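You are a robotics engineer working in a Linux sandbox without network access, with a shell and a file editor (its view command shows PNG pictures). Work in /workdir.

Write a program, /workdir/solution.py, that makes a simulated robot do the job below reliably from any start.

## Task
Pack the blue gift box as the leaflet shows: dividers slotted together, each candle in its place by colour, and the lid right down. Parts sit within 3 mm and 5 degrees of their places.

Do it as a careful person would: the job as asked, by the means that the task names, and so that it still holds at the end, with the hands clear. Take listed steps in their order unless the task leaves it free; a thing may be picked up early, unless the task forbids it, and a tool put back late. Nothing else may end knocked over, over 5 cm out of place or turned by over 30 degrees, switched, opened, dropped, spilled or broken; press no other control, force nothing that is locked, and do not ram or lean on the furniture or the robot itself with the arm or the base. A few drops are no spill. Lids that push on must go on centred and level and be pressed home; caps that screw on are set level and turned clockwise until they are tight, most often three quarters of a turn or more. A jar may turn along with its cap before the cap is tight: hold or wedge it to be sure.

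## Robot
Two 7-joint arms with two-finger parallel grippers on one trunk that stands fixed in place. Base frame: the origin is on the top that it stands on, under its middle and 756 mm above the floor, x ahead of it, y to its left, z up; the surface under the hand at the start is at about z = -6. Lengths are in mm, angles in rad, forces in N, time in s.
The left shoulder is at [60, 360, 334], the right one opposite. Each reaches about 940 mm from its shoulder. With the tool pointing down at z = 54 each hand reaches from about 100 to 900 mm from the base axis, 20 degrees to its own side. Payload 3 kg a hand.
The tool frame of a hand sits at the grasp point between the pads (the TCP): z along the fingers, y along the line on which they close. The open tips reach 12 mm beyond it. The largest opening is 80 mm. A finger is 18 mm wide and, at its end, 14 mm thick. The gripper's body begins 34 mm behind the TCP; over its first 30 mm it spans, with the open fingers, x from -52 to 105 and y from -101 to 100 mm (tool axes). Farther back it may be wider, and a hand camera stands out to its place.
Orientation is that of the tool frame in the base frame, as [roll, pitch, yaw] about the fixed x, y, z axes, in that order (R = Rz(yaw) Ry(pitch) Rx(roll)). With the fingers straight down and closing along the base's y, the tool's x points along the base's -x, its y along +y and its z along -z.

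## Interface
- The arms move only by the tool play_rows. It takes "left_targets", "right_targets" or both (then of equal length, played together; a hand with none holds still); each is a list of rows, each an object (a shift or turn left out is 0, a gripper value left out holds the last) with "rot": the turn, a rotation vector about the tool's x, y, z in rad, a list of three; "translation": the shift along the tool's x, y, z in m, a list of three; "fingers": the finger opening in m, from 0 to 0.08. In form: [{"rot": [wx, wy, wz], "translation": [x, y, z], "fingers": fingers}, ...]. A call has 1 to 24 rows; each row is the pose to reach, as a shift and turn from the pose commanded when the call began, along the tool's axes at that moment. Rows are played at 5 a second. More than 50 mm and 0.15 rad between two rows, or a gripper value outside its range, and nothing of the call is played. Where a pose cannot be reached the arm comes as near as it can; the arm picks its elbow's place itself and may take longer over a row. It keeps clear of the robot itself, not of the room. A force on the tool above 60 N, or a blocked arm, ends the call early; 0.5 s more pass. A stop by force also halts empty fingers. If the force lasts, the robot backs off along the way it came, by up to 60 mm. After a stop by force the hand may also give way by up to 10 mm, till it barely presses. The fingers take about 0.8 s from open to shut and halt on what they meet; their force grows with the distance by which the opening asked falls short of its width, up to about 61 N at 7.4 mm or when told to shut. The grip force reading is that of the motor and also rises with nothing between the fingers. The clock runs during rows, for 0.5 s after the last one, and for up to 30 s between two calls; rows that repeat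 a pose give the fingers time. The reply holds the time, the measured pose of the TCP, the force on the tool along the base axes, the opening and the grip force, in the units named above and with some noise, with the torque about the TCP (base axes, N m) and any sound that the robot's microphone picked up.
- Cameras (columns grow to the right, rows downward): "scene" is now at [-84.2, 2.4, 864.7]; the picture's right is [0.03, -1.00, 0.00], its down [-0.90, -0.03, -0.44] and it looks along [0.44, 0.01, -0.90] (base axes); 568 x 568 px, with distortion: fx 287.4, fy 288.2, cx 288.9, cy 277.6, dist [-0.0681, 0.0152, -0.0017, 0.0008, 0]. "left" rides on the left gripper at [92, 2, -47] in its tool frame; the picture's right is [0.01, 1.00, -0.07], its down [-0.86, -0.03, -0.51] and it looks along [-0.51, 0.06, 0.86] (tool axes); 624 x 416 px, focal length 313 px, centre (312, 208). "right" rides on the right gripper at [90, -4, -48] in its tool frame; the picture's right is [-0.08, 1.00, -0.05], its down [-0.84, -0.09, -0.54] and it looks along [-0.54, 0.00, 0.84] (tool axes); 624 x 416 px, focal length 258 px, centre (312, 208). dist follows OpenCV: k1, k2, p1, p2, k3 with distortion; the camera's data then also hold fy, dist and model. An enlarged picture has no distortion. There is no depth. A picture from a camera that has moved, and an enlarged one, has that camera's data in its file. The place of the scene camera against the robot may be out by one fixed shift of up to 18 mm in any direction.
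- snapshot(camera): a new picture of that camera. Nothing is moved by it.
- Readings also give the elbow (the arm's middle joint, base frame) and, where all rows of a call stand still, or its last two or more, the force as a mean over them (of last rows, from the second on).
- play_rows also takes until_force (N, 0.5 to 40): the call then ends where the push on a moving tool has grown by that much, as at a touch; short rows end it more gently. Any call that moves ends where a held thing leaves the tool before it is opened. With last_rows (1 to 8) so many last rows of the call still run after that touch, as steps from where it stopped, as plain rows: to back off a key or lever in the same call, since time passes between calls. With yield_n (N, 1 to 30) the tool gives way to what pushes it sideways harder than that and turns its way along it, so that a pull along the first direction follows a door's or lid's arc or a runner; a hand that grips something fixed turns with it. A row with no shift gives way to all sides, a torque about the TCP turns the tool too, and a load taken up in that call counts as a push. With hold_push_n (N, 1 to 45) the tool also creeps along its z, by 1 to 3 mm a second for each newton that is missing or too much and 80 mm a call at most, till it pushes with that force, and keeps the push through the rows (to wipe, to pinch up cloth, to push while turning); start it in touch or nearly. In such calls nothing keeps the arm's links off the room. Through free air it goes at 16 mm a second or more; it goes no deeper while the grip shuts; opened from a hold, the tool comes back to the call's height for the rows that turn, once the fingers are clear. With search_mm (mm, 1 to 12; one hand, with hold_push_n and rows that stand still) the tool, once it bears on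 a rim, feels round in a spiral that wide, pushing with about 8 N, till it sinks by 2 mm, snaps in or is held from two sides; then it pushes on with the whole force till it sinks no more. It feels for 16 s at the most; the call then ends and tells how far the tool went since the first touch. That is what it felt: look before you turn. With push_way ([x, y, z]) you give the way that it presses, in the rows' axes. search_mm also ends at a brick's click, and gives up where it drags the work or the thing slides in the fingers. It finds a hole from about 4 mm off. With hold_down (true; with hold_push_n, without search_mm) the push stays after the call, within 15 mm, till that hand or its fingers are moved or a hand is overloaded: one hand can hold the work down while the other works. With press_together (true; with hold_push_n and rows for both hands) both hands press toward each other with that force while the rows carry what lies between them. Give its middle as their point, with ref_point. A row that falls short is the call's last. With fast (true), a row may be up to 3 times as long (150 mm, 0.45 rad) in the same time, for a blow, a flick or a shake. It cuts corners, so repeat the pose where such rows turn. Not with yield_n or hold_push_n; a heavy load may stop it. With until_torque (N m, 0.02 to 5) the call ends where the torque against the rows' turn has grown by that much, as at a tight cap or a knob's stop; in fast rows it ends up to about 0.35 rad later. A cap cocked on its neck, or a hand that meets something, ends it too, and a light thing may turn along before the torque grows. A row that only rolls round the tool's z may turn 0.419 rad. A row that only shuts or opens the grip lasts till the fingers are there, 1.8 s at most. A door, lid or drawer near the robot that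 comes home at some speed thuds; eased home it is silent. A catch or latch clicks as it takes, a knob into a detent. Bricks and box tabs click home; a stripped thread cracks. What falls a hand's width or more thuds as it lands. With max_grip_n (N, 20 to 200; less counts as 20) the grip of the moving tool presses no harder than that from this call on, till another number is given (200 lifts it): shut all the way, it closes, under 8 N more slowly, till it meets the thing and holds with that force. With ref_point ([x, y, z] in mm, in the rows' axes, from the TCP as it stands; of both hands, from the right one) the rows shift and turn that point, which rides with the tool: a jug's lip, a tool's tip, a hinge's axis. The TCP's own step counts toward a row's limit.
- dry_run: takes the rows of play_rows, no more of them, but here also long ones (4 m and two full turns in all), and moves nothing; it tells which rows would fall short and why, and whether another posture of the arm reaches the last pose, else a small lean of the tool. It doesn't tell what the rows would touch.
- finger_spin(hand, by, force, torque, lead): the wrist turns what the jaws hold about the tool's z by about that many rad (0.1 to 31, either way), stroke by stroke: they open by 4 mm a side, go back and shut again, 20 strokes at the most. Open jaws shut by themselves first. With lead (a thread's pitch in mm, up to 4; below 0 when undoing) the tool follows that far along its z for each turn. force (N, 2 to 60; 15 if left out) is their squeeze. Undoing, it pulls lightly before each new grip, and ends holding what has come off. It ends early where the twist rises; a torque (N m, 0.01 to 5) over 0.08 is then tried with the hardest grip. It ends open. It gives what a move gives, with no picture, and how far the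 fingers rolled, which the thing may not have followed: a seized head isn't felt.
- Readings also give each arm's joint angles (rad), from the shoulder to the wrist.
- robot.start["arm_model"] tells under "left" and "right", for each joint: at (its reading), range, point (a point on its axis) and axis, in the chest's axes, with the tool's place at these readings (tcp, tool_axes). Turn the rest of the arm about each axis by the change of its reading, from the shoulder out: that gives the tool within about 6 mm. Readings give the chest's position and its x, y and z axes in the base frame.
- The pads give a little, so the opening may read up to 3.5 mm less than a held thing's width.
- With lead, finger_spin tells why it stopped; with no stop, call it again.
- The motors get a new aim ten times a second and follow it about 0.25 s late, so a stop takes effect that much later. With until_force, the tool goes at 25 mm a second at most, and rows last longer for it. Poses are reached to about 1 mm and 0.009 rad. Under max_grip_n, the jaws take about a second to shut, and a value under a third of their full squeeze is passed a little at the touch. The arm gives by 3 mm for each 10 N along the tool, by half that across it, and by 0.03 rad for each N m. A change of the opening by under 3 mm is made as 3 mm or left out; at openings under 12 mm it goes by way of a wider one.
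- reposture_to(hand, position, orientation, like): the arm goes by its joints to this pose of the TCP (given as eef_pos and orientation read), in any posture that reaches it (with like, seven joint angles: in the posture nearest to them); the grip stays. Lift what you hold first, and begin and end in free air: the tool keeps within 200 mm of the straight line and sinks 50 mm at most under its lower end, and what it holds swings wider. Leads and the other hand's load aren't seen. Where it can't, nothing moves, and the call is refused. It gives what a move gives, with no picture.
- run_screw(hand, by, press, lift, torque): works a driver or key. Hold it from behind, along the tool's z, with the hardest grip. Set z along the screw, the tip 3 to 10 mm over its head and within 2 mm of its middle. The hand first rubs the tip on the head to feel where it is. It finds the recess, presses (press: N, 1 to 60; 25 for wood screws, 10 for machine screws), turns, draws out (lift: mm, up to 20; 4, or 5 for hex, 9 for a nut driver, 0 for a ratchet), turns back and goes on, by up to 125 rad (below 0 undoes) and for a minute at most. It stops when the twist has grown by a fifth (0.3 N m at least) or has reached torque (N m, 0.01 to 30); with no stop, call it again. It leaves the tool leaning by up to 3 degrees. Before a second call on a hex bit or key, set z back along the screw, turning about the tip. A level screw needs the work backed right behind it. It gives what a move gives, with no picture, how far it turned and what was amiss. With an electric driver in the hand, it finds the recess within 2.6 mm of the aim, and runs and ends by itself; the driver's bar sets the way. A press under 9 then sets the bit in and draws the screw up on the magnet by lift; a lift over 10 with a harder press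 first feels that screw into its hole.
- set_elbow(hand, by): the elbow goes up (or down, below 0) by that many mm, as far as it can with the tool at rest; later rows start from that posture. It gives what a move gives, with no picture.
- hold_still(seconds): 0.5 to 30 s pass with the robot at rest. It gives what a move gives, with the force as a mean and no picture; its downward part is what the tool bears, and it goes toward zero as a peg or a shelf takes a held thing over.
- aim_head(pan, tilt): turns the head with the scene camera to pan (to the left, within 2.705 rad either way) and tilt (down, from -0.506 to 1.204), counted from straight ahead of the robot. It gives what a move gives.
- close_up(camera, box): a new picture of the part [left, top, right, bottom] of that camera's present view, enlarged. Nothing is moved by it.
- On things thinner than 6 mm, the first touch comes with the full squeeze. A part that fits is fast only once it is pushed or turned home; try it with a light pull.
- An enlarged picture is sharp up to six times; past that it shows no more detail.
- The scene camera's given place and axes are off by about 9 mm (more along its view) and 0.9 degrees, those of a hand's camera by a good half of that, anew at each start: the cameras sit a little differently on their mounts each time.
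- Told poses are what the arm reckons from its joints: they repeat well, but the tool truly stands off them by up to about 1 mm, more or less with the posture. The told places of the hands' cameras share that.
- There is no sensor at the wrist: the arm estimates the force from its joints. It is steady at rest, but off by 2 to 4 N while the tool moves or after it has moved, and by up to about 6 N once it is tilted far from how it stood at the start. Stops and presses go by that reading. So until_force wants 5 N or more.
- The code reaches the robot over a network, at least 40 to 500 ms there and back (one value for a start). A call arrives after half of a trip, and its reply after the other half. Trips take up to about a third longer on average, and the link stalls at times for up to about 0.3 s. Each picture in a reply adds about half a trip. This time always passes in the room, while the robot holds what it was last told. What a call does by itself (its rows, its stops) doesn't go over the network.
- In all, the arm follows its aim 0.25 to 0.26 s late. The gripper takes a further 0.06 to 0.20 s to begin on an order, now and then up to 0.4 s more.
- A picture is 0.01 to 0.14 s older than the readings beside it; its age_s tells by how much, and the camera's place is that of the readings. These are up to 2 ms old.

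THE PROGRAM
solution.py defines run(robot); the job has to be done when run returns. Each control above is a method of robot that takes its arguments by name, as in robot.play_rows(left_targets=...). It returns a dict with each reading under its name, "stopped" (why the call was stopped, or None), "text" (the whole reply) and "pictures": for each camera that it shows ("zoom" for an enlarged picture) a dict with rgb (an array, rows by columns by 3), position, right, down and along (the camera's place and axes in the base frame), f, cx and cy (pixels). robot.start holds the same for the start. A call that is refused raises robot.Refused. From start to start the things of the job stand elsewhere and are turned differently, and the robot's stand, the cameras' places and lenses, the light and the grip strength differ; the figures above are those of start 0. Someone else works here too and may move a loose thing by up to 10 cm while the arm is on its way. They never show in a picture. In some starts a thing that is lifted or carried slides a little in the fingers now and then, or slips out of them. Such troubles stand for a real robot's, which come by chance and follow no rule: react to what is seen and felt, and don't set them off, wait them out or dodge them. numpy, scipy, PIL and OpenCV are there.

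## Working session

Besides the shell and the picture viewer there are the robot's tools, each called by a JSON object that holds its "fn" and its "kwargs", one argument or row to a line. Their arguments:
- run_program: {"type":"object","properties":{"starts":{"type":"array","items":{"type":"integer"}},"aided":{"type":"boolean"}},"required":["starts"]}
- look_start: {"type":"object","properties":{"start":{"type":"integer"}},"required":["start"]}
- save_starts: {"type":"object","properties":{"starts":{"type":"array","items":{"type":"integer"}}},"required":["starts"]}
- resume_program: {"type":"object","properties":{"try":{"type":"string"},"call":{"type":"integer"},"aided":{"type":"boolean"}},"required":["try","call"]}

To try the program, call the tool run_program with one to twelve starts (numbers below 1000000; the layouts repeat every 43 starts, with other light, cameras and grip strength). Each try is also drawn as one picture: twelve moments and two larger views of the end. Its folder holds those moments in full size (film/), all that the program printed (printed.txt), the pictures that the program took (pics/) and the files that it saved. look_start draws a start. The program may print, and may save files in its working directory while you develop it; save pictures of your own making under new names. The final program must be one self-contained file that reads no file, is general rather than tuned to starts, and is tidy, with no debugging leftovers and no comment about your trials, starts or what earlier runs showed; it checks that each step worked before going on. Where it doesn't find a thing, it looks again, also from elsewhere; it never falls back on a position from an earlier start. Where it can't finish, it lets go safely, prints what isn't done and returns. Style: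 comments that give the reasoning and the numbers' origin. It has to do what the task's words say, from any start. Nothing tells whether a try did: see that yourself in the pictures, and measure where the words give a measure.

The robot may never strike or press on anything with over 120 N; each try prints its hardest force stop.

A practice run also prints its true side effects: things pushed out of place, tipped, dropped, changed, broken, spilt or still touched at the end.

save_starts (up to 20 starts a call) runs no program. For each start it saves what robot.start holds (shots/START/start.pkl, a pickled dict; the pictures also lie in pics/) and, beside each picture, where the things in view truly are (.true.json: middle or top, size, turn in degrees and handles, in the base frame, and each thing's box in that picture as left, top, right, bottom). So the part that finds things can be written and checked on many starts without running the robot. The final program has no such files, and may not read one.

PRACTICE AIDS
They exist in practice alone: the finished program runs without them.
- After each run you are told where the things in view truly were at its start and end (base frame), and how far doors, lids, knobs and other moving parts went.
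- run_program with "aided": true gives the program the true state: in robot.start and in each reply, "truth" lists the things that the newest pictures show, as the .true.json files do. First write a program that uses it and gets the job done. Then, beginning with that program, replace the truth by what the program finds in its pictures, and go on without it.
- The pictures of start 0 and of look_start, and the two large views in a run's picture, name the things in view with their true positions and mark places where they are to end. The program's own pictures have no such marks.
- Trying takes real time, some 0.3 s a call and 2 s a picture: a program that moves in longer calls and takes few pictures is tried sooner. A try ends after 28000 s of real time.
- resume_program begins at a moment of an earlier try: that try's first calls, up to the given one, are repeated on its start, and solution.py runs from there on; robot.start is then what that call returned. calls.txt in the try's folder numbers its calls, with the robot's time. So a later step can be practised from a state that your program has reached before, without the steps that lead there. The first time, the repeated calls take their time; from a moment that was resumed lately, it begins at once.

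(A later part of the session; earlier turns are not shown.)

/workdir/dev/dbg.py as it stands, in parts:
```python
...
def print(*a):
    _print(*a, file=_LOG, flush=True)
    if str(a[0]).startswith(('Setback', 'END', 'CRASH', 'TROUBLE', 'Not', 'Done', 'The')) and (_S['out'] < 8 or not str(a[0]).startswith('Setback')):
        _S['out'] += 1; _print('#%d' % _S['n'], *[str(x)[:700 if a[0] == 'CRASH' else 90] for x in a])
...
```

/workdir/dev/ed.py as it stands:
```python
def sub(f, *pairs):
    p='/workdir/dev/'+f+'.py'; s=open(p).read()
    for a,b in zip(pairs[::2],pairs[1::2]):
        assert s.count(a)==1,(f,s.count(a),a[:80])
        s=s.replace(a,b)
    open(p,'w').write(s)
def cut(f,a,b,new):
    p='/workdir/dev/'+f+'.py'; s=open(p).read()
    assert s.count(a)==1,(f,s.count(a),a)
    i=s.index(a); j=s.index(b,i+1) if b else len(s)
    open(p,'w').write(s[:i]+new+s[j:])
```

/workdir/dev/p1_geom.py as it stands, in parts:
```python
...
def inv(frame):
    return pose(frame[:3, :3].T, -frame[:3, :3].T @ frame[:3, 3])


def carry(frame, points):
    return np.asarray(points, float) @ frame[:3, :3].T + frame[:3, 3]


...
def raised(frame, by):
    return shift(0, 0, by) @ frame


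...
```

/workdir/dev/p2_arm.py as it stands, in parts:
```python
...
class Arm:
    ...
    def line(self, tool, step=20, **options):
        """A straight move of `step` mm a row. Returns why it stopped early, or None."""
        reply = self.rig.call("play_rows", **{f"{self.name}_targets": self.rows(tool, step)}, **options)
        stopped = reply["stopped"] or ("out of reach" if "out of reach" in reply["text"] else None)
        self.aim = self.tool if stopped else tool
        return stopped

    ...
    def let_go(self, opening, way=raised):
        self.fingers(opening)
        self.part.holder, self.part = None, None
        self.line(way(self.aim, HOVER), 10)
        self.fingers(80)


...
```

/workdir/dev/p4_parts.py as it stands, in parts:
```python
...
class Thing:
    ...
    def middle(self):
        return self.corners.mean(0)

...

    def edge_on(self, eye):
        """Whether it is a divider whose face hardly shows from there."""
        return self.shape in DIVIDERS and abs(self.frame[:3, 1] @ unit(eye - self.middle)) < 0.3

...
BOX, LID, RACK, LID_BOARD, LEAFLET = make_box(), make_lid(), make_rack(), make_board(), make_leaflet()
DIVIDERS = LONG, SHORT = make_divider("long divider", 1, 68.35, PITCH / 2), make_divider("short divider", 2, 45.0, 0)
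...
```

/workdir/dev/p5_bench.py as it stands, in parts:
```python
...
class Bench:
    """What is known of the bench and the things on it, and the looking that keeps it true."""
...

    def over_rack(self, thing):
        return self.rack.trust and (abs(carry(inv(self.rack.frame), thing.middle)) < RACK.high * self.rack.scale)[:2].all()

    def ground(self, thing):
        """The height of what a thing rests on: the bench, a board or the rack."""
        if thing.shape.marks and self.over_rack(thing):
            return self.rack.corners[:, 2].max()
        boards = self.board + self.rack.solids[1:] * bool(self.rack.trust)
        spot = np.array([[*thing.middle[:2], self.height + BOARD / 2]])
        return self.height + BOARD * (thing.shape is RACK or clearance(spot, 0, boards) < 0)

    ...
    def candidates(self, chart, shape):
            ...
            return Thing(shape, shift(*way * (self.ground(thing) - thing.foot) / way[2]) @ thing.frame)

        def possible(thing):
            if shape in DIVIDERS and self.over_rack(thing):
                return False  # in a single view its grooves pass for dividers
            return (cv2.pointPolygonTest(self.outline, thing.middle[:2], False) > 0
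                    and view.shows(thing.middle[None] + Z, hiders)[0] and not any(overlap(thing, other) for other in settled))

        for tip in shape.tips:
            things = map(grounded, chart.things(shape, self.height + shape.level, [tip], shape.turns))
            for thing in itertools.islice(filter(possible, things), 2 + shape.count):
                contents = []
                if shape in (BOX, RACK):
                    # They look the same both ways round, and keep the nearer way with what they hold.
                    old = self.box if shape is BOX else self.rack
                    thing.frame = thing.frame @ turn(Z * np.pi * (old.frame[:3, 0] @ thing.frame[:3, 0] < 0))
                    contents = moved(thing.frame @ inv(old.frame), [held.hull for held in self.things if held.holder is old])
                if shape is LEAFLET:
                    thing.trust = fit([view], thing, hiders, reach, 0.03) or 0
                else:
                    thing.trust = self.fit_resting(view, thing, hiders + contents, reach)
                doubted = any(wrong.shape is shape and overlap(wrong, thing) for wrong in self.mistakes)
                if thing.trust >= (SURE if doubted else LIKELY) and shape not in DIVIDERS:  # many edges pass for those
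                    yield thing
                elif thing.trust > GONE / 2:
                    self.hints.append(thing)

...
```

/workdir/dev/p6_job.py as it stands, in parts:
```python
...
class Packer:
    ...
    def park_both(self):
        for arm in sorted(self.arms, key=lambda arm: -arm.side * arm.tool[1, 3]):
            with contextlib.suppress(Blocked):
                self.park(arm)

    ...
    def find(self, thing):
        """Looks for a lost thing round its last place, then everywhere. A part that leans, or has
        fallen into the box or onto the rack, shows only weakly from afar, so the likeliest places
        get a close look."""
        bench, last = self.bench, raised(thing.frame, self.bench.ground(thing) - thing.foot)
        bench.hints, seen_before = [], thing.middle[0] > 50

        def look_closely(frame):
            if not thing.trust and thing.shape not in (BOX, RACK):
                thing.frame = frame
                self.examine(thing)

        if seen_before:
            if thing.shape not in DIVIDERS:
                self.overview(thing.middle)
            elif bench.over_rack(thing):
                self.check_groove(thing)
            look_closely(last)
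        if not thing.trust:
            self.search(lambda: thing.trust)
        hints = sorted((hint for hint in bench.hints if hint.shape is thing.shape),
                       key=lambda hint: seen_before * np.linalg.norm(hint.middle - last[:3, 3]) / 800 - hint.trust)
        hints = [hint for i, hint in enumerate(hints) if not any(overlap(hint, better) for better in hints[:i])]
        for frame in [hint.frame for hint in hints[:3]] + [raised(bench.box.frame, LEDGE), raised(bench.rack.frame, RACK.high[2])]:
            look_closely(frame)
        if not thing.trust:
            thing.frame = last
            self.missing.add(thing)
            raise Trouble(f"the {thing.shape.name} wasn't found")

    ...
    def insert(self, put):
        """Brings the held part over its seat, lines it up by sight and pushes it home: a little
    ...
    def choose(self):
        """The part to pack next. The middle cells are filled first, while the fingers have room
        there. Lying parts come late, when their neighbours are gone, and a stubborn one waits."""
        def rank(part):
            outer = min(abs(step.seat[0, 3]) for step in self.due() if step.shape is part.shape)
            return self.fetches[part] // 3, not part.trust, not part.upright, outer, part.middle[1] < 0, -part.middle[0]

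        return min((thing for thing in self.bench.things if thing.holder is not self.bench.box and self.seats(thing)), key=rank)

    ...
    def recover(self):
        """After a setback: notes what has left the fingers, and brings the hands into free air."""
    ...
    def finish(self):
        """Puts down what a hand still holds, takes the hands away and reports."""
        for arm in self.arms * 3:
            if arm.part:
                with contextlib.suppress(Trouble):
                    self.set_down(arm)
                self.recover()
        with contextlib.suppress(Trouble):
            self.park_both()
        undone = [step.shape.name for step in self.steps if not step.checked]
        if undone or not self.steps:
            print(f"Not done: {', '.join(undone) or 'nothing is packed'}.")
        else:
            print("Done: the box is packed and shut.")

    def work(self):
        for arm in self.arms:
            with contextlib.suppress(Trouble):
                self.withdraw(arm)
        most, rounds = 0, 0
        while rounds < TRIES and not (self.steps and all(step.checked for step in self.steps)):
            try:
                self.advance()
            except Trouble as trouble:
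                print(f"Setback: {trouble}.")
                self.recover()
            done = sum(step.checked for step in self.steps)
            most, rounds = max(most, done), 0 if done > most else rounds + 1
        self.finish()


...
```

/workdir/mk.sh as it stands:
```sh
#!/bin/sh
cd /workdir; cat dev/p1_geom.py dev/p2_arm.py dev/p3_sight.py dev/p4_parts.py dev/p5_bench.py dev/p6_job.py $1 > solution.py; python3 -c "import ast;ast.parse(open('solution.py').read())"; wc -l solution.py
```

```bash
cd /workdir && cat dev/p3_sight.py
```

```text
# ------------------------------------------------------------------- sight
# Pictures are used as logarithms of their colours: a step across an edge is then the same
# under any exposure and colour cast. A tone says which way that step must go, seen from the
# edge's inner side.

LIGHT = np.array([1, 1, 1]) / 3
BLUE = np.array([-0.5, -0.5, 1])
PURPLE = np.array([0.5, -1, 0.5])
RED = np.array([1.0, -1, 0])
YELLOW = -BLUE
ANY = np.zeros(3)
FAINTEST = 0.045  # the weakest step that counts as an edge: about three times the grain

# The materials' RED and BLUE tones, and how far light and shade may shift each of the two.
COLOURS = {"purple": (0.24, 0.22, 0.15, 0.18), "yellow": (0.16, -0.95, 0.18, 0.38),
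           "cream": (0.05, -0.17, 0.13, 0.24), "blue": (-0.11, 0.26, 0.15, 0.17),
           "brown": (0.26, -0.50, 0.17, 0.32), "white": (0.02, 0.0, 0.13, 0.2)}


def likeness(log, colour):
    red, blue, red_range, blue_range = COLOURS[colour]
    return 1 / (1 + (((log @ RED - red) / red_range) ** 2 + ((log @ BLUE - blue) / blue_range) ** 2) ** 2)


def strength(rise, tone):
    """The size of a step in colour, counted the tone's way; with no tone, any way."""
    return np.where(tone.any(-1), (rise * tone).sum(-1),
                    0.7 * np.hypot(rise @ LIGHT, 1.5 * np.hypot(rise @ BLUE, rise @ RED)))


def cuts(solids, points, ways, begin=0.0):
    """Whether the lines from points along ways pass through a solid (pared by 0.15 mm, so that
    a thing does not hide its own edges)."""
    hit = np.zeros(len(points), bool)
    for planes in solids:
        height, rate = planes[:, :3] @ points.T + planes[:, 3:] + 0.15, planes[:, :3] @ ways.T + 1e-12
        at = -height / rate
        hit |= np.where(rate < 0, at, begin).max(0, initial=begin) < np.where(rate > 0, at, 1).min(0, initial=1)
    return hit


def screened(balls, points, eye):
    """Whether spheres stand between points and an eye."""
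    ways, centres = points - eye, balls[:, :3] - eye
    abreast = unit(ways) @ centres.T
    nearest = np.clip(abreast, 0, np.linalg.norm(ways, axis=1, keepdims=True))
    return ((centres ** 2).sum(1) + nearest * (nearest - 2 * abreast) < (balls[:, 3] + 1) ** 2).any(1)


def sample(image, pixels):
    return cv2.remap(image, np.clip(pixels, -1e4, 1e4).astype(np.float32), None, cv2.INTER_LINEAR,
                     borderMode=cv2.BORDER_REPLICATE)


class View:
    """A picture without distortion, its camera's pose, and the robot's spheres at that time."""

    def __init__(self, picture, correction, robot_spheres):
        self.told = told_pose(picture)
        self.frame = self.told @ correction
        gaps = np.linalg.norm(robot_spheres[:, :3] - self.eye, axis=1) - robot_spheres[:, 3]
        self.robot_spheres = robot_spheres[gaps > 10]  # all but the camera's own housing
        self.f, self.centre = picture["f"], np.array([picture["cx"], picture["cy"]]) - 0.5
        self.size = np.array(np.shape(picture["rgb"])[1::-1])
        # The offset keeps the grain of dark places from passing for edges.
        self.log = np.log(cv2.GaussianBlur(np.asarray(picture["rgb"], np.float32), (0, 0), 0.7) + 25)

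    @property
    def eye(self):
        return self.frame[:3, 3]

    def project(self, points):
        local = carry(inv(self.frame), points)
        return self.centre + self.f * local[..., :2] / np.maximum(local[..., 2:], 1)

    def grain(self, point):
        """The mm that a pixel spans at a point."""
        return np.linalg.norm(point - self.eye) / self.f

    def holds(self, pixels):
        return ((pixels > 3) & (pixels < self.size - 4)).all(-1)

    def shows(self, points, solids=()):
        return (self.holds(self.project(points)) & ~screened(self.robot_spheres, points, self.eye)
                & ~cuts(solids, points, self.eye - points))

    def colours(self, points):
        pixels = self.project(points)
        return sample(self.log, pixels.reshape(len(pixels), -1, 2)).reshape(np.shape(points))


def edge(a, b, inward, tone, outline=False, spacing=3.0):
    """Points on a straight edge, as rows: place, way along, way to the inner side, tone, and
    whether it counts only where it is the thing's outline."""
    a, b = np.array(a, float), np.array(b, float)
    count = max(1, int(np.linalg.norm(b - a) / spacing))
    places = a + np.outer((np.arange(count) + 0.5) / count, b - a)
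    return np.c_[places, np.tile(np.r_[unit(b - a), unit(inward), tone, outline], (count, 1))]


def mirrored(*edges):
    """Edges of one quarter, mirrored into all four."""
    rows = np.vstack(edges)
    return np.vstack([rows * np.r_[[x, y, 1] * 3, [1] * 4] for x in (1, -1) for y in (1, -1)])


def loop(x, y, z, inward, upward, tone, outline=False, spacing=3.0):
    """A level rectangle of edges with the half sides x and y."""
    return mirrored(edge([0, y, z], [x, y, z], [0, -inward, upward], tone, outline, spacing),
                    edge([x, 0, z], [x, y, z], [-inward, 0, upward], tone, outline, spacing))


def carry_edges(frame, rows):
    return np.c_[carry(frame, rows[:, :3]), rows[:, 3:6] @ frame[:3, :3].T, rows[:, 6:9] @ frame[:3, :3].T, rows[:, 9:]]


def facing_edges(thing, eye):
    """A thing's edges that it doesn't hide itself: their places in its own frame, and their rows
    in the base frame, with the inner side taken square to the line of sight."""
    local = thing.edges(eye)
    rows, own = carry_edges(thing.scaled, local), thing.solids
    points, ways = rows[:, :3], eye - rows[:, :3]
    across = np.cross(rows[:, 3:6], unit(ways))
    keep = ~cuts(own, points, ways) & (np.linalg.norm(across, axis=1) > 0.2)
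    rows[:, 6:9] = unit(across) * np.where((across * rows[:, 6:9]).sum(1, keepdims=True) < 0, -1, 1)
    keep &= ~((rows[:, 12] > 0) & cuts(own, points - 0.6 * rows[:, 6:9], ways, begin=-1.0))
    return local[keep, :3], rows[keep]


def trace(view, thing, hiders, reach):
    """Seeks a thing's visible edges within `reach` mm of where its pose puts them. Returns
    the edge points (thing's frame), the pixels found, their normals, and which were found."""
    local, rows = facing_edges(thing, view.eye)
    keep = view.shows(rows[:, :3], hiders)
    if keep.sum() < 3:
        return np.zeros((0, 3)), np.zeros((0, 2)), np.zeros((0, 2)), np.zeros(0, bool)
    points, along, across, tone = np.split(rows[keep, :12], 4, axis=1)
    pixels = view.project(points)
    tangent = unit(view.project(points + along) - pixels)
    normal = tangent[:, ::-1] * [1, -1]
    per_mm = ((view.project(points + across) - pixels) * normal).sum(1, keepdims=True)
    normal, per_mm = normal * np.sign(per_mm), abs(per_mm)
    ticks = np.arange(-20, 21)
    stride = np.maximum(0.6, reach * per_mm / 16)
    line = pixels[:, None] + (stride * ticks)[..., None] * normal[:, None]
    profile = np.mean([sample(view.log, line + (k * per_mm * tangent)[:, None])
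                       for k in (-1, -0.5, 0, 0.5, 1)], axis=0)
    step = strength(4 * ndimage.gaussian_filter1d(profile, 1.0, axis=1, order=1), tone[:, None])
    off = abs(stride * ticks / per_mm) / reach
    peak = (step >= np.roll(step, 1, 1)) & (step > np.roll(step, -1, 1)) & (off <= 1) & (step > FAINTEST)
    # Of several steps the nearer one wins, unless it is much the weaker.
    best = np.where(peak, np.sqrt(np.clip(step, 0, 0.4)) * (1 - 0.6 * off), -1).argmax(1).clip(1, 39)
    # A logarithm draws an edge toward its dark side, so its middle is taken on the plain values.
    plain = np.maximum(step, 0) * np.exp(profile @ LIGHT)
    weight = (plain * np.exp(-0.5 * ((ticks - ticks[best, None]) / 2.0) ** 2)) ** 2 + 1e-12
    found = (weight @ ticks / weight.sum(1))[:, None] * stride
    return local[keep], pixels + found * normal, normal / per_mm, peak.any(1)


def misses(view, thing, traced):
    """How far each edge point lies from the edge that was found for it, in mm."""
    points, pixels, normals, _ = traced
    return ((view.project(carry(thing.scaled, points)) - pixels) * normals).sum(1)


def support(views, thing, hiders=()):
    """The share of a thing's visible edge points that have an edge under them; nought where
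    a loose thing's colour is wrong, and None where less than a third of it is in sight."""
    hits, shades, seen = [], [], 0
    for view in views:
        near = max(0.7, 1.2 * view.grain(thing.middle))
        traced = trace(view, thing, hiders, 2 * near)
        if not len(traced[0]):
            continue
        normal = 1.3 * unit(traced[2])
        ways = np.stack([normal, normal[:, ::-1] * [1, -1]])
        across, along = strength(sample(view.log, traced[1] + ways) - sample(view.log, traced[1] - ways), ANY)
        runs_right = along < 0.4 * across + FAINTEST / 5
        hits += list(traced[3] & runs_right & (abs(misses(view, thing, traced)) < near))
        seen += len(traced[0]) / len(facing_edges(thing, view.eye)[0])
        for colour, spots in thing.shape.patches.items():
            spots = carry(thing.scaled, spots)
            shades += list(likeness(view.colours(spots), colour)[view.shows(spots, hiders)])
    if seen < 1 / 3:
        return None
    return 0.0 if shades and np.mean(shades) < 0.3 and not thing.holder else float(np.mean(hits))


def solve(pairs, traces, setter, spread, x, reach):
    """One robust least-squares step from x toward laying things' edges on the traced ones."""
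    def errors(values):
        setter(values)
        return np.concatenate([misses(*pair, traced)[traced[3]] for pair, traced in zip(pairs, traces)])

    miss, move = errors(x), np.zeros(len(x))
    slopes = np.array([errors(x + 1e-3 * nudge) - miss for nudge in np.diag(spread)]).T / 1e-3
    for tolerance in reach * np.geomspace(0.6, 0.15, 6):
        # Neighbouring points err alike, so each counts as a tenth of a measurement.
        weight = 0.1 / tolerance ** 2 / (1 + ((miss + slopes @ move) / tolerance) ** 2) ** 1.5
        move = -np.linalg.solve((slopes.T * weight) @ slopes + np.eye(len(x)), (slopes.T * weight) @ miss + x / spread)
    setter(x + move * spread)
    return x + move * spread


def adjust(pairs, setter, spread, reach, hiders=lambda thing: (), x=None):
    """Fits things to views. `setter(x)` moves things or cameras by the numbers x, which are
    expected within `spread` of zero. Edges are sought within `reach` mm, then ever nearer."""
    x = np.zeros(len(spread)) if x is None else x
    finest = max(1.0, 2 * min(view.grain(thing.middle) for view, thing in pairs))
    reach = max(reach, finest)
    for reach in np.geomspace(reach, finest, 2 + int(2.5 * np.log(reach / finest))):
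        setter(x)
        traces = [trace(view, thing, hiders(thing), reach) for view, thing in pairs]
        x = solve(pairs, traces, setter, np.array(spread, float), x, reach)
    return x


def fit(views, thing, hiders, reach, lean=1e-4, rise=12):
    """Fits one thing, which may lean by about `lean` rad and stand `rise` mm higher or lower.
    Returns its support."""
    begin, middle = thing.frame, thing.middle
    idle = begin[:3, 2] * isinstance(thing.shape, Candle)  # a turn about this axis doesn't show

    def setter(x):
        thing.frame = about(middle, shift(*x[:3]) @ turn(x[3:] - idle * (idle @ x[3:]))) @ begin

    adjust([(view, thing) for view in views], setter, [2 * reach, 2 * reach, rise, lean, lean, 0.3], reach, lambda _: hiders)
    return support(views, thing, hiders)


class Chart:
    """A view redrawn from above, at any level. A thing's level edges look the same there
    wherever it stands, so one stencil can be slid over the whole zone (lowest and highest x, y)."""

    def __init__(self, view, zone, cell, border):
        self.view, self.cell, self.pad = view, cell, int(border / cell) + 2
        axes = [np.arange(low - self.pad * cell, high + self.pad * cell, cell) for low, high in np.transpose(zone)]
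        self.grid = np.stack(np.meshgrid(*axes, 0, indexing="ij"), -1)[:, :, 0]
        self.middle = self.grid.mean((0, 1))
        self.soft = cv2.GaussianBlur(view.log, (0, 0), 0.4 * cell / view.grain(self.middle))

    @remembered
    def level(self, z):
        pixels = self.view.project(self.grid + Z * z)
        image = sample(self.soft, pixels)
        slopes = [cv2.Sobel(image, -1, *order) / 4 for order in ((0, 1), (1, 0))]
        return image, slopes, self.view.holds(pixels)

    @remembered
    def edge_map(self, z, tone, sector):
        _, (dx, dy), inside = self.level(z)
        c, s = float(np.cos(sector * np.pi / 8)), float(np.sin(sector * np.pi / 8))
        tones = np.float32([tone] if any(tone) else [0.7 * LIGHT, BLUE, RED])
        across, along = (cv2.transform(rise, tones) for rise in (c * dx + s * dy, c * dy - s * dx))
        if not any(tone):
            across, along = (np.sqrt(np.einsum("ijk,ijk->ij", rise, rise)) for rise in (across, along))
        return cv2.dilate(np.clip((across - 1.5 * abs(along)) / 0.1, 0, 1) * inside, np.ones((2, 2)))

    @remembered
    def colour_map(self, z, colour):
        image, _, inside = self.level(z)
        return np.float32(likeness(image, colour) * inside)

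    def window(self, image, offset):
        i, j = self.pad + np.round(offset[:2] / self.cell).astype(int)
        return image[i:len(image) + i - 2 * self.pad, j:image.shape[1] + j - 2 * self.pad]

    def guesses(self, shape, level, tip, turns):
        """(score, pose) of the places where a shape may be that is tipped over by an angle, has
        its foot at a level and is turned by any angle between the two `turns`."""
        rest, best, yaws = shift(0, 0, level) @ shape.tipped(tip), 0, 0
        turns = np.arange(*turns, min(0.27, 2 * self.cell / shape.radius))
        for yaw in turns[:1] if isinstance(shape, Candle) and not tip else turns:
            thing = Thing(shape, flat(*self.middle, yaw) @ rest)
            rows = facing_edges(thing, self.view.eye)[1]
            # Steep edges, and those at the foot of a small thing, change with its place in the zone.
            rows = rows[(abs(rows[:, 5]) < 0.6) & ((rows[:, 2] > thing.middle[2] - 12) | (shape is LEAFLET))]
            edges = []
            for row in rows[::1 + len(rows) // 60]:
                sector = round(np.arctan2(row[7], row[6]) * 8 / np.pi) % (16 if row[9:12].any() else 8)
                edges.append(self.window(self.edge_map(5 * round(row[2] / 5), tuple(row[9:12]), sector), row[:3] - self.middle))
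            shades = [self.window(self.colour_map(10 * round(spot[2] / 10), colour), spot - self.middle)
                      for colour, spots in shape.patches.items() for spot in carry(thing.scaled, spots)] or [1]
            score = sum(edges) / len(edges) * np.sqrt(sum(shades) / len(shades))
            best, yaws = np.maximum(best, score), np.where(score > best, yaw, yaws)
        smooth = cv2.GaussianBlur(best, (0, 0), 0.6)
        tops = np.argwhere((smooth == cv2.dilate(smooth, np.ones((9, 9)))) & (best > 0.2))
        places = self.window(self.grid, np.zeros(2))
        return [(best[i, j], flat(*places[i, j], yaws[i, j]) @ rest) for i, j in tops]

    def things(self, shape, level, tips, turns):
        """The guesses for several tips, the likeliest first."""
        guesses = [guess for tip in tips for guess in self.guesses(shape, level, tip, turns)]
        return [Thing(shape, frame) for _, frame in sorted(guesses, key=lambda guess: -guess[0])]
```

```bash
cd /workdir && mkdir -p dev/old/v7 && cp dev/p[1-6]_*.py dev/old/v7/ && python3 - <<'EOF'
import sys; sys.path.insert(0,'/workdir/dev')
from ed import *
sub('p5_bench',
'''    def over_rack(self, thing):
        return self.rack.trust and (abs(carry(inv(self.rack.frame), thing.middle)) < RACK.high * self.rack.scale)[:2].all()

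''', '',
'if thing.shape.marks and self.over_rack(thing):', 'if thing.shape.marks and thing.is_over(self.rack):',
'if shape in DIVIDERS and self.over_rack(thing):', 'if shape in DIVIDERS and thing.is_over(self.rack):',
'''        for tip in shape.tips:
            things = map(grounded''',
'''        def deceptive(thing):
            """Many edges pass for a divider, and the box's cream liner for a candle."""
            return shape in DIVIDERS or isinstance(shape, Candle) and thing.is_over(self.box, 15)

        for tip in shape.tips:
            things = map(grounded''',
'''and shape not in DIVIDERS:  # many edges pass for those''', '''and not deceptive(thing):''')
sub('p4_parts',
'''    def edge_on(self, eye):''',
'''    def is_over(self, base, border=0):
        """Whether its middle is within another thing's outline, widened by a border."""
        return bool(base.trust) and (abs(carry(inv(base.frame), self.middle)) < base.shape.high * base.scale + border)[:2].all()

    def edge_on(self, eye):''')
sub('p6_job', 'elif bench.over_rack(thing):', 'elif thing.is_over(bench.rack):',
'''        """The part to pack next. The middle cells are filled first, while the fingers have room
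        there. Lying parts come late, when their neighbours are gone, and a stubborn one waits."""''',
'''        """The part to pack next. One that lies on the box is in the others' way; other lying parts
        come late, when their neighbours are gone, and a stubborn one waits. The middle cells are
        filled first, while the fingers have room there."""''',
'''            return self.fetches[part] // 3, not part.trust, not part.upright, outer, part.middle[1] < 0, -part.middle[0]''',
'''            return (self.fetches[part] // 3, not part.trust, not part.is_over(self.bench.box), not part.upright,
                    outer, part.middle[1] < 0, -part.middle[0])''')
EOF
./mk.sh "dev/dbg.py dev/fault1.py"; grep -n "FAULT" -A30 runs/034_start26/log.txt | cut -c1-220 | head -50
```

```text
2366 solution.py
59:The FAULT cream candle 7 78 way
60-#279 play_rows STOP None ['heard: thud']
61-Setback: the held thing left the tool.
62-#285 t400 overview [ 449.  -104.7  125.6] -> None
63-#291 t413 locate  -> 3 views cream candle@[ 449. -105.   25.] 0.00 z-axis [-0.13  0.18  0.97] ERR[-64.5 -34.   10.5] tilt 90
64-#295 t423 search  -> box@[363. -34.  16.] 0.82; rack@[269. 317.  15.] 1.00; lid@[ 381. -300.   30.] 0.92; leaflet@[ 644. -276.  135.] 0.99; long divider@[363. -35.  17.] 0.75; short divider@[342. -40.  17.] 0.75; shor
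65-#295 t423 find cream candle@[ 449. -105.  126.] -> None
66-#295 t423 fetch  -> yellow candle@[ 277. -172.   32.] left d0.0 c0.6(0 deg) w38 / NONE
67-#299 t456 sight left yellow candle@[ 277. -172.   32.] True -> 0.71 ERR[-1.   0.9 -1.2] tilt 0
68-#302 t458 sight left yellow candle@[ 276. -172.   32.] False -> 0.27 ERR[-1.   0.6 -1.2] tilt 0
69-#307 t466 exchange  -> yellow candle@[ 276. -172.  116.] NONE
70-#308 t466 clearings yellow candle@[ 276. -172.  116.] -> ([200.   72.   -1.4],[188.  -52.   -1.4],[296.  100.   -1.4],[392.  132.   -1.4])
71-#312 t476 lower  -> 0.0 F[ 1.2 -0.7  0. ]
72-#315 t480 set_down left -> None
73-#321 t490 locate  -> 3 views yellow candle@[391. 132.  21.] 0.94 z-axis [-0. -0.  1.] ERR[-0.8  0.2 -1.1] tilt 0
74-#321 t490 fetch  -> yellow candle@[391. 132.  21.] left d0.0 c0.7(0 deg) w38 / NONE
75-#324 t513 sight left yellow candle@[391. 132.  21.] True -> 0.39 ERR[-0.4  0.1 -1.1] tilt 0
76-#327 t515 sight left yellow candle@[392. 132.  21.] False -> 0.47 ERR[-0.7  0.5 -1.1] tilt 0
77-#332 t523 exchange  -> yellow candle@[392. 133. 117.] NONE
78-#333 t523 clearings yellow candle@[392. 133. 117.] -> ([200.   72.   -1.4],[188.  -52.   -1.4],[296.  100.   -1.4],[ 136.  -184.    -1.4])
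79-#340 t538 lower  -> -0.3 F[-1.3  0.   0.3]
80-#343 t543 set_down left -> None
81-#351 t556 locate  -> 3 views yellow candle@[ 136. -185.   21.] 0.89 z-axis [-0.01  0.01  1.  ] ERR[ 0.2 -0.3 -1.6] tilt 0
82-#351 t556 fetch  -> yellow candle@[ 136. -185.   21.] right d1.0 c1.5(47 deg) w38 / NONE
83-#354 t578 sight right yellow candle@[ 136. -185.   21.] True -> 1.16 ERR[-0.1  0.8 -1.6] tilt 0
84-#357 t581 sight right yellow candle@[ 136. -184.   21.] False -> 0.43 ERR[-0.2  0.3 -1.6] tilt 0
85-#362 t588 exchange  -> yellow candle@[ 135. -184.  116.] NONE
86-#363 t588 clearings yellow candle@[ 135. -184.  116.] -> ([184.   80.   -1.4],[288.  100.   -1.4],[396.  120.   -1.4],[520.  380.   -1.4])
87-#367 t598 lower  -> -0.7 F[2.  3.  0.5]
88-#370 t602 set_down right -> None
89-#376 t617 locate  -> 3 views cream candle@[306. -24.  18.] 0.00 z-axis [ 0.26 -0.96  0.  ] ERR[-18.9  41.6 -10.5] tilt 0
```

```bash
cd /workdir && python3 - <<'EOF'
import sys; sys.path.insert(0,'/workdir/dev')
from ed import *
sub('p6_job',
'''                self.recover()
        with contextlib.suppress(Trouble):
            self.park_both()
''',
'''                self.recover()
        for arm in self.arms:
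            if arm.part:  # with no clearing in reach, it is lowered onto whatever is under it
                with contextlib.suppress(Trouble):
                    arm.line(raised(arm.aim, self.bench.height - arm.part.foot), 10, until_force=8)
                    arm.let_go(arm.width + 16)
        with contextlib.suppress(Trouble):
            self.park_both()
''',
'''            except Trouble as trouble:
                print(f"Setback''',
'''            except (Trouble, ValueError, cv2.error) as trouble:  # the last two: a picture with nothing to fit to
                print(f"Setback''')
EOF
sed -i "s/^_RANGE, _MODES = .*/_RANGE, _MODES = (0, 3), ['box']/" dev/fault1.py
cat > dev/fault2.py <<'EOF'


# dev only: the head's camera is made to fail on the leaflet
_rl = Bench.read_leaflet
def _rl2(self, camera):
    r = _rl(self, camera); print('The leaflet', camera, r)
    return None if camera == 'scene' else r
Bench.read_leaflet = _rl2
EOF
./mk.sh "dev/dbg.py dev/fault1.py dev/fault2.py"
```

```text
2379 solution.py
```

{"fn": "run_program", "kwargs": {
  "starts": [1,3,7,9,11,13],
  "aided": true
}}

```text
start 1: the program ran to its end; ended at 1435 s after 687 calls; force stops 0; side effects: none; picture: runs/035_start1/film.png
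truly, at the start (base frame, mm): gift box middle [394.0, 32.0, 15.0], turned -58.0 degrees; long divider middle [273.0, 316.0, 27.0], turned 94.0 degrees; short divider middle [318.0, 319.0, 27.0], turned 94.0 degrees; short divider middle [363.0, 322.0, 27.0], turned 94.0 degrees; purple votive middle [195.0, -197.0, 26.0], turned -137.0 degrees; cream votive middle [485.0, 259.0, 37.0], turned -37.0 degrees; yellow votive middle [285.0, -371.0, 37.0], turned -137.0 degrees; yellow votive middle [249.0, -317.0, 37.0], turned -3.0 degrees; cream votive middle [443.0, 234.0, 37.0], turned -136.0 degrees; purple votive middle [367.0, 194.0, 37.0], turned -94.0 degrees; gift box lid middle [450.0, -268.0, 40.0], turned 114.0 degrees; gift box leaflet middle [646.0, -338.0, 129.0], turned -88.0 degrees; yellow t-shirt middle [634.0, 63.0, 42.0], its own corners (two of the hem, then the upper outer ends) [[535.0, 102.0, -2.0], [567.0, 85.0, -2.0], [539.0, 20.0, 27.0], [540.0, 34.0, 1.0]], the middle of its top edge [694.0, 44.0, 75.0], 12% lying open; lid board middle [380.0, -287.0, 2.0], turned -88.0 degrees; divider board middle [358.0, 321.0, 8.0], turned -86.0 degrees
truly, at the end (base frame, mm): gift box middle [395.0, 32.0, 15.0], turned -58.0 degrees; long divider middle [395.0, 32.0, 16.0], turned 122.0 degrees; short divider middle [382.0, 52.0, 16.0], turned 32.0 degrees; short divider middle [408.0, 11.0, 16.0], turned 32.0 degrees; purple votive middle [195.0, -197.0, 26.0], turned -137.0 degrees; cream votive middle [485.0, 259.0, 37.0], turned -37.0 degrees; yellow votive middle [285.0, -371.0, 37.0], turned -137.0 degrees; yellow votive middle [249.0, -317.0, 37.0], turned -3.0 degrees; cream votive middle [443.0, 234.0, 37.0], turned -136.0 degrees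; purple votive middle [367.0, 194.0, 37.0], turned -94.0 degrees; gift box lid middle [450.0, -268.0, 40.0], turned 114.0 degrees; divider board middle [358.0, 321.0, 8.0], turned -86.0 degrees; lid board middle [380.0, -287.0, 2.0], turned -88.0 degrees; gift box leaflet middle [646.0, -338.0, 129.0], turned -88.0 degrees
#45 The leaflet scene ['yellow', 'cream', 'purple', 'purple', 'cream', 'yellow']
#47 The leaflet right None
#49 The leaflet right ['yellow', 'cream', 'purple', 'purple', 'cream', 'yellow']
#127 The FAULT short divider 2 47 box
#131 Setback: the held thing left the tool.
#145 Setback: the short divider isn't where it was.
#230 Setback: the short divider wasn't found.
#247 Setback: the short divider isn't where it was.
#687 Not done: short divider, yellow candle, cream candle, purple candle, purple candle, cream 
#687 END calls 687 sim 1434 s cpu 208 s mem 279

start 3: the program ran to its end; ended at 143 s after 148 calls; force stops 0; side effects: none; picture: runs/035_start3/film.png
truly, at the start (base frame, mm): gift box middle [414.0, 16.0, 8.0], turned -94.0 degrees; long divider middle [285.0, 322.0, 20.0], turned 90.0 degrees; short divider middle [329.0, 322.0, 20.0], turned 90.0 degrees; short divider middle [373.0, 322.0, 20.0], turned 90.0 degrees; purple votive middle [402.0, 215.0, 30.0], turned -38.0 degrees; cream votive middle [349.0, 445.0, 30.0], turned 84.0 degrees; yellow votive middle [274.0, -362.0, 30.0], turned -151.0 degrees; yellow votive middle [213.0, -148.0, 19.0], turned 110.0 degrees; cream votive middle [213.0, -227.0, 19.0], turned -63.0 degrees; purple votive middle [434.0, 423.0, 30.0], turned 147.0 degrees; gift box lid middle [454.0, -239.0, 33.0], turned -74.0 degrees; gift box leaflet middle [657.0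, -286.0, 123.0], turned -86.0 degrees; yellow t-shirt middle [630.0, 114.0, 37.0], its own corners (two of the hem, then the upper outer ends) [[530.0, 149.0, -8.0], [562.0, 133.0, -8.0], [536.0, 68.0, 21.0], [537.0, 82.0, -5.0]], the middle of its top edge [690.0, 97.0, 69.0], 12% lying open; lid board middle [390.0, -261.0, -4.0], turned -89.0 degrees; divider board middle [368.0, 322.0, 2.0], turned -90.0 degrees
truly, at the end (base frame, mm): gift box middle [414.0, 16.0, 8.0], turned -94.0 degrees; long divider middle [285.0, 322.0, 20.0], turned 90.0 degrees; short divider middle [329.0, 322.0, 20.0], turned 90.0 degrees; short divider middle [373.0, 322.0, 20.0], turned 90.0 degrees; purple votive middle [402.0, 215.0, 30.0], turned -38.0 degrees; cream votive middle [349.0, 445.0, 30.0], turned 84.0 degrees; yellow votive middle [274.0, -362.0, 30.0], turned -151.0 degrees; yellow votive middle [213.0, -148.0, 19.0], turned 110.0 degrees; cream votive middle [213.0, -227.0, 19.0], turned -63.0 degrees; purple votive middle [434.0, 423.0, 30.0], turned 147.0 degrees; gift box lid middle [454.0, -239.0, 33.0], turned -74.0 degrees; divider board middle [368.0, 322.0, 2.0], turned -90.0 degrees; lid board middle [390.0, -261.0, -4.0], turned -89.0 degrees
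#45 The leaflet scene ['yellow', 'cream', 'purple', 'purple', 'cream', 'yellow']
#47 Setback: the leaflet couldn't be read.
#54 The leaflet scene ['yellow', 'cream', 'purple', 'purple', 'cream', 'yellow']
#56 Setback: the leaflet couldn't be read.
#63 The leaflet scene ['yellow', 'cream', 'purple', 'purple', 'cream', 'yellow']
#65 Setback: the leaflet couldn't be read.
#72 The leaflet scene ['yellow', 'cream', 'purple', 'purple', 'cream', 'yellow']
#74 Setback: the leaflet couldn't be read.
#81 The leaflet scene ['yellow', 'cream', 'purple', 'purple', 'cream', 'yellow']
#90 The leaflet scene ['yellow', 'cream', 'purple', 'purple', 'cream', 'yellow']
#99 The leaflet scene ['yellow', 'cream', 'purple', 'purple', 'cream', 'yellow']
#108 The leaflet scene ['yellow', 'cream', 'purple', 'purple', 'cream', 'yellow']
#117 The leaflet scene ['yellow', 'cream', 'purple', 'purple', 'cream', 'yellow']
#126 The leaflet scene ['yellow', 'cream', 'purple', 'purple', 'cream', 'yellow']
#135 The leaflet scene ['yellow', 'cream', 'purple', 'purple', 'cream', 'yellow']
#144 The leaflet scene ['yellow', 'cream', 'purple', 'purple', 'cream', 'yellow']
#148 Not done: nothing is packed.
#148 END calls 148 sim 143 s cpu 46 s mem 285

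start 7: the program ran to its end; ended at 333 s after 185 calls; force stops 0; side effects: none; picture: runs/035_start7/film.png
truly, at the start (base frame, mm): gift box middle [230.0, -54.0, 10.0], turned -122.0 degrees; long divider middle [210.0, 240.0, 22.0], turned 97.0 degrees; short divider middle [254.0, 246.0, 22.0], turned 97.0 degrees; short divider middle [298.0, 251.0, 22.0], turned 97.0 degrees; cream votive middle [417.0, 362.0, 32.0], turned 116.0 degrees; purple votive middle [146.0, -216.0, 21.0], turned -137.0 degrees; yellow votive middle [391.0, 142.0, 32.0], turned -117.0 degrees; yellow votive middle [194.0, -309.0, 32.0], turned -152.0 degrees; purple votive middle [343.0, 341.0, 32.0], turned 12.0 degrees; cream votive middle [224.0, -226.0, 32.0], turned 8.0 degrees; gift box lid middle [386.0, -336.0, 36.0], turned 136.0 degrees; yellow t-shirt middle [577.0, 41.0, 38.0], its own corners (two of the hem, then the upper outer ends) [[477.0, 77.0, -6.0], [509.0, 61.0, -6.0], [482.0, -4.0, 23.0], [483.0, 10.0, -4.0]], the middle of its top edge [637.0, 22.0, 71.0], 12% lying open; divider board middle [294.0, 251.0, 4.0], turned -83.0 degrees; gift box leaflet middle [597.0, -360.0, 125.0], turned -87.0 degrees
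truly, at the end (base frame, mm): gift box middle [230.0, -54.0, 10.0], turned -122.0 degrees; long divider middle [230.0, -55.0, 11.0], turned 58.0 degrees; short divider middle [217.0, -75.0, 11.0], turned 148.0 degrees; short divider middle [243.0, -34.0, 11.0], turned 148.0 degrees; cream votive middle [417.0, 362.0, 32.0], turned 116.0 degrees; purple votive middle [146.0, -216.0, 21.0], turned -137.0 degrees; yellow votive middle [391.0, 142.0, 32.0], turned -117.0 degrees; yellow votive middle [194.0, -309.0, 32.0], turned -152.0 degrees; purple votive middle [343.0, 341.0, 32.0], turned 12.0 degrees; cream votive middle [224.0, -226.0, 32.0], turned 8.0 degrees; gift box lid middle [386.0, -336.0, 36.0], turned 136.0 degrees; lid board middle [329.0, -314.0, -2.0], turned -87.0 degrees; gift box leaflet middle [597.0, -360.0, 125.0], turned -87.0 degrees; divider board middle [294.0, 251.0, 4.0], turned -83.0 degrees
#53 The leaflet scene ['yellow', 'purple', 'cream', 'cream', 'purple', 'yellow']
#55 The leaflet right ['yellow', 'purple', 'cream', 'cream', 'purple', 'yellow']
#72 The FAULT long divider 0 76 box
#76 Setback: the held thing left the tool.
#185 Done: the box is packed and shut.
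#185 END calls 185 sim 333 s cpu 46 s mem 269

start 9: the program ran to its end; ended at 1943 s after 1009 calls; force stops 0; side effects: none; picture: runs/035_start9/film.png
truly, at the start (base frame, mm): gift box middle [411.0, 175.0, 13.0], turned 153.0 degrees; long divider middle [256.0, 425.0, 24.0], turned 89.0 degrees; short divider middle [298.0, 424.0, 24.0], turned 89.0 degrees; short divider middle [340.0, 423.0, 24.0], turned 89.0 degrees; purple votive middle [283.0, -97.0, 34.0], turned 16.0 degrees; cream votive middle [492.0, 456.0, 23.0], turned 92.0 degrees; yellow votive middle [398.0, 514.0, 33.0], turned 83.0 degrees; yellow votive middle [158.0, -67.0, 23.0], turned -101.0 degrees; cream votive middle [197.0, -254.0, 34.0], turned 78.0 degrees; purple votive middle [402.0, 419.0, 33.0], turned 4.0 degrees; gift box lid middle [395.0, -153.0, 38.0], turned 119.0 degrees; gift box leaflet middle [588.0, -212.0, 129.0], turned -92.0 degrees; lid board middle [330.0, -169.0, 2.0], turned -93.0 degrees; yellow t-shirt middle [613.0, 159.0, 42.0], its own corners (two of the hem, then the upper outer ends) [[517.0, 206.0, -2.0], [548.0, 186.0, -3.0], [514.0, 124.0, 26.0], [516.0, 138.0, 0.0]], the middle of its top edge [670.0, 135.0, 75.0], 12% lying open; divider board middle [335.0, 423.0, 7.0], turned -91.0 degrees
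truly, at the end (base frame, mm): gift box middle [336.0, 55.0, 13.0], turned 92.0 degrees; long divider middle [336.0, 56.0, 14.0], turned -88.0 degrees; short divider middle [337.0, 34.0, 14.0], turned 2.0 degrees; short divider middle [336.0, 79.0, 14.0], turned 10.0 degrees; purple votive middle [283.0, -97.0, 34.0], turned 16.0 degrees; cream votive middle [492.0, 456.0, 23.0], turned 92.0 degrees; yellow votive middle [398.0, 514.0, 33.0], turned 83.0 degrees; yellow votive middle [158.0, -67.0, 23.0], turned -101.0 degrees; cream votive middle [197.0, -254.0, 34.0], turned 78.0 degrees; purple votive middle [402.0, 419.0, 33.0], turned 4.0 degrees; gift box lid middle [395.0, -153.0, 38.0], turned 119.0 degrees; divider board middle [335.0, 423.0, 7.0], turned -91.0 degrees
#51 The leaflet scene ['yellow', 'cream', 'purple', 'purple', 'cream', 'yellow']
#55 The leaflet right ['yellow', 'cream', 'purple', 'purple', 'cream', 'yellow']
#98 The FAULT short divider 1 70 box
#102 Setback: the held thing left the tool.
#200 Setback: the short divider isn't in the fingers.
#285 Setback: the short divider wasn't found.
#312 Setback: the short divider caught on an edge.
#330 Setback: the short divider caught on an edge.
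#1009 Not done: short divider, yellow candle, cream candle, purple candle, purple candle, cream 
#1009 END calls 1009 sim 1943 s cpu 273 s mem 282

start 11: the program ran to its end; ended at 829 s after 508 calls; force stops 0; side effects: none; picture: runs/035_start11/film.png
truly, at the start (base frame, mm): gift box middle [430.0, -74.0, 16.0], turned -50.0 degrees; long divider middle [269.0, 215.0, 28.0], turned 94.0 degrees; short divider middle [313.0, 217.0, 28.0], turned 94.0 degrees; short divider middle [357.0, 220.0, 28.0], turned 94.0 degrees; cream votive middle [483.0, 335.0, 37.0], turned -15.0 degrees; purple votive middle [438.0, 225.0, 38.0], turned 109.0 degrees; yellow votive middle [301.0, -457.0, 37.0], turned 16.0 degrees; yellow votive middle [282.0, -299.0, 37.0], turned -90.0 degrees; purple votive middle [365.0, 116.0, 38.0], turned -170.0 degrees; cream votive middle [274.0, -238.0, 37.0], turned 115.0 degrees; gift box lid middle [465.0, -336.0, 41.0], turned -114.0 degrees; gift box leaflet middle [673.0, -368.0, 131.0], turned -84.0 degrees; lid board middle [409.0, -345.0, 3.0], turned -85.0 degrees; yellow t-shirt middle [634.0, 31.0, 44.0], its own corners (two of the hem, then the upper outer ends) [[532.0, 63.0, 0.0], [565.0, 48.0, 0.0], [541.0, -18.0, 29.0], [541.0, -5.0, 2.0]], the middle of its top edge [694.0, 15.0, 77.0], 12% lying open; divider board middle [352.0, 220.0, 9.0], turned -86.0 degrees
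truly, at the end (base frame, mm): gift box middle [144.0, 48.0, 16.0], turned -157.0 degrees; long divider middle [143.0, 47.0, 17.0], turned 23.0 degrees; short divider middle [165.0, 56.0, 17.0], turned -68.0 degrees; short divider middle [121.0, 38.0, 17.0], turned -69.0 degrees; cream votive middle [482.0, 335.0, 38.0], turned -15.0 degrees; purple votive middle [438.0, 225.0, 38.0], turned 109.0 degrees; yellow votive middle [301.0, -457.0, 37.0], turned 16.0 degrees; yellow votive middle [282.0, -299.0, 37.0], turned -90.0 degrees; purple votive middle [365.0, 116.0, 38.0], turned -170.0 degrees; cream votive middle [274.0, -238.0, 37.0], turned 115.0 degrees; gift box lid middle [465.0, -336.0, 41.0], turned -114.0 degrees; lid board middle [409.0, -345.0, 3.0], turned -85.0 degrees; divider board middle [352.0, 220.0, 9.0], turned -86.0 degrees
#51 The leaflet scene ['yellow', 'purple', 'cream', 'cream', 'purple', 'yellow']
#53 The leaflet right ['yellow', 'purple', 'cream', 'cream', 'purple', 'yellow']
#137 The FAULT short divider 2 60 box
#141 Setback: the held thing left the tool.
#157 Setback: the short divider isn't where it was.
#190 Setback: the box isn't where it was.
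#223 Setback: the box wasn't found.
#257 Setback: the box wasn't found.
#508 Not done: short divider, yellow candle, purple candle, cream candle, cream candle, purple 
#508 END calls 508 sim 829 s cpu 98 s mem 288

start 13: the program ran to its end; ended at 230 s after 195 calls; force stops 0; side effects: none; picture: runs/035_start13/film.png
truly, at the start (base frame, mm): gift box middle [343.0, 52.0, 12.0], turned 155.0 degrees; long divider middle [298.0, 288.0, 24.0], turned 81.0 degrees; short divider middle [341.0, 281.0, 24.0], turned 81.0 degrees; short divider middle [385.0, 275.0, 24.0], turned 81.0 degrees; cream votive middle [243.0, -270.0, 34.0], turned -45.0 degrees; purple votive middle [202.0, -343.0, 34.0], turned 164.0 degrees; yellow votive middle [515.0, 359.0, 34.0], turned -25.0 degrees; yellow votive middle [241.0, -404.0, 34.0], turned -114.0 degrees; purple votive middle [415.0, 146.0, 34.0], turned 22.0 degrees; cream votive middle [336.0, 176.0, 34.0], turned -123.0 degrees; gift box lid middle [366.0, -279.0, 38.0], turned -88.0 degrees; yellow t-shirt middle [630.0, 14.0, 41.0], its own corners (two of the hem, then the upper outer ends) [[534.0, 60.0, -4.0], [565.0, 41.0, -4.0], [531.0, -22.0, 25.0], [534.0, -8.0, -1.0]], the middle of its top edge [688.0, -10.0, 73.0], 12% lying open; gift box leaflet middle [589.0, -364.0, 127.0], turned -94.0 degrees; divider board middle [380.0, 276.0, 6.0], turned -99.0 degrees; lid board middle [326.0, -301.0, 0.0], turned -90.0 degrees
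truly, at the end (base frame, mm): gift box middle [343.0, 52.0, 12.0], turned 155.0 degrees; long divider middle [298.0, 288.0, 24.0], turned 81.0 degrees; short divider middle [341.0, 281.0, 24.0], turned 81.0 degrees; short divider middle [385.0, 275.0, 24.0], turned 81.0 degrees; cream votive middle [243.0, -270.0, 34.0], turned -45.0 degrees; purple votive middle [202.0, -343.0, 34.0], turned 164.0 degrees; yellow votive middle [515.0, 359.0, 34.0], turned -25.0 degrees; yellow votive middle [241.0, -404.0, 34.0], turned -114.0 degrees; purple votive middle [415.0, 146.0, 34.0], turned 22.0 degrees; cream votive middle [336.0, 176.0, 34.0], turned -123.0 degrees; gift box lid middle [366.0, -279.0, 38.0], turned -88.0 degrees; lid board middle [326.0, -301.0, 0.0], turned -90.0 degrees; gift box leaflet middle [589.0, -364.0, 127.0], turned -94.0 degrees; divider board middle [380.0, 276.0, 6.0], turned -99.0 degrees
#47 The leaflet scene ['yellow', 'purple', 'cream', 'cream', 'purple', 'yellow']
#49 The leaflet right None
#51 The leaflet right None
#51 Setback: the leaflet couldn't be read.
#60 The leaflet scene ['yellow', 'purple', 'cream', 'cream', 'purple', 'yellow']
#62 The leaflet right None
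#64 The leaflet right None
#64 Setback: the leaflet couldn't be read.
#73 The leaflet scene ['yellow', 'purple', 'cream', 'cream', 'purple', 'yellow']
#75 The leaflet right None
#77 The leaflet right None
#86 The leaflet scene ['yellow', 'purple', 'cream', 'cream', 'purple', 'yellow']
#88 The leaflet right None
#90 The leaflet right None
#99 The leaflet scene ['yellow', 'purple', 'cream', 'cream', 'purple', 'yellow']
#101 The leaflet right None
#103 The leaflet right None
#112 The leaflet scene ['yellow', 'purple', 'cream', 'cream', 'purple', 'yellow']
#114 The leaflet right None
#116 The leaflet right None
#124 The leaflet scene ['yellow', 'purple', 'cream', 'cream', 'purple', 'yellow']
#126 The leaflet right None
#128 The leaflet right None
#137 The leaflet scene ['yellow', 'purple', 'cream', 'cream', 'purple', 'yellow']
#139 The leaflet right None
#141 The leaflet right None
#150 The leaflet scene ['yellow', 'purple', 'cream', 'cream', 'purple', 'yellow']
#152 The leaflet right None
#154 The leaflet right None
#163 The leaflet scene ['yellow', 'purple', 'cream', 'cream', 'purple', 'yellow']
#165 The leaflet right None
#167 The leaflet right None
#176 The leaflet scene ['yellow', 'purple', 'cream', 'cream', 'purple', 'yellow']
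#178 The leaflet right None
#180 The leaflet right None
#189 The leaflet scene ['yellow', 'purple', 'cream', 'cream', 'purple', 'yellow']
#191 The leaflet right None
#193 The leaflet right None
#195 Not done: nothing is packed.
#195 END calls 195 sim 230 s cpu 56 s mem 271
```

```bash
cd /workdir && cat lg.sh; ./lg.sh 035_start11 137 260 200 | head -50
```

```text
#!/bin/sh
# lg.sh run from to
awk -v a=$2 -v b=$3 '/^#/{n=substr($1,2)+0} n>=a && n<=b' /workdir/runs/$1/log.txt | cut -c1-${4:-215}
#151 t246 locate  -> 3 views short divider@[435. -80.  36.] 0.74 z-axis [ 0.64 -0.76 -0.11] ERR[-10.1  13.4  19.1] tilt 0
#151 t246 find short divider@[414. -55.  92.] -> None
#157 t262 locate  -> 3 views short divider@[435. -80.  36.] 0.00 z-axis [ 0.64 -0.76 -0.11] ERR[-10.1  13.4  19.1] tilt 0
Setback: the short divider isn't where it was.
#163 t276 locate  -> 3 views short divider@[425. -70.  36.] 0.61 z-axis [ 0.62 -0.75  0.23] ERR[ 10.2 -12.8  19.4] tilt 0
#163 t276 find short divider@[435. -80.  36.] -> None
#171 t292 locate  -> 3 views short divider@[454. -31.  17.] 0.79 z-axis [-0.02  0.02  1.  ] ERR[39.2 26.  -0.4] tilt 0
#171 t292 fetch  -> short divider@[454. -31.  17.] right d0.6 c1.5(2 deg) w2 / right d0.6 c1.1(0 deg) w2
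#177 t302 sight right short divider@[454. -31.  17.] True -> 0.00 ERR[39.2 26.  -0.4] tilt 0
#180 t306 sight right short divider@[454. -31.  17.] False -> 0.00 ERR[39.2 26.  -0.4] tilt 0
#190 t320 measure_held  !! the box isn't where it was
Setback: the box isn't where it was.
#194 t334 overview [429.9 -72.   16.5] -> None
#202 t340 overview [200 330] -> None
#207 t352 overview [ 200 -330] -> None
#209 t355 overview [330  60] -> None
#211 t357 overview [330 -60] -> None
#213 t360 overview [480 380] -> None
#218 t368 overview [ 480 -380] -> None
#218 t368 overview [130 100] -> None
#218 t368 overview [ 130 -100] -> None
#222 t376 overview [300 520] -> None
#223 t378 overview [ 300 -520] -> None
#223 t378 search  -> box@[430. -72.  17.] 0.00; rack@[312. 217.  16.] 1.00; lid@[ 465. -336.   32.] 0.79; leaflet@[ 668. -366.  134.] 0.98; long divider@[430. -72.  18.] 0.75; short divider@[414. -57.
#223 t378 find box@[430. -72.  17.] !! the box wasn't found
Setback: the box wasn't found.
#228 t384 overview [429.9 -72.   16.4] -> None
#236 t391 overview [200 330] -> None
#241 t402 overview [ 200 -330] -> None
#243 t406 overview [330  60] -> None
#245 t409 overview [330 -60] -> None
#247 t413 overview [480 380] -> None
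#252 t421 overview [ 480 -380] -> None
#252 t421 overview [130 100] -> None
#252 t421 overview [ 130 -100] -> None
#256 t429 overview [300 520] -> None
#257 t430 overview [ 300 -520] -> None
#257 t430 search  -> box@[430. -72.  16.] 0.00; rack@[312. 217.  16.] 1.00; lid@[ 465. -336.   32.] 0.79; leaflet@[ 668. -366.  134.] 0.98; long divider@[430. -72.  18.] 0.75; short divider@[ 311. -50
#257 t430 find box@[430. -72.  16.] !! the box wasn't found
Setback: the box wasn't found.
```

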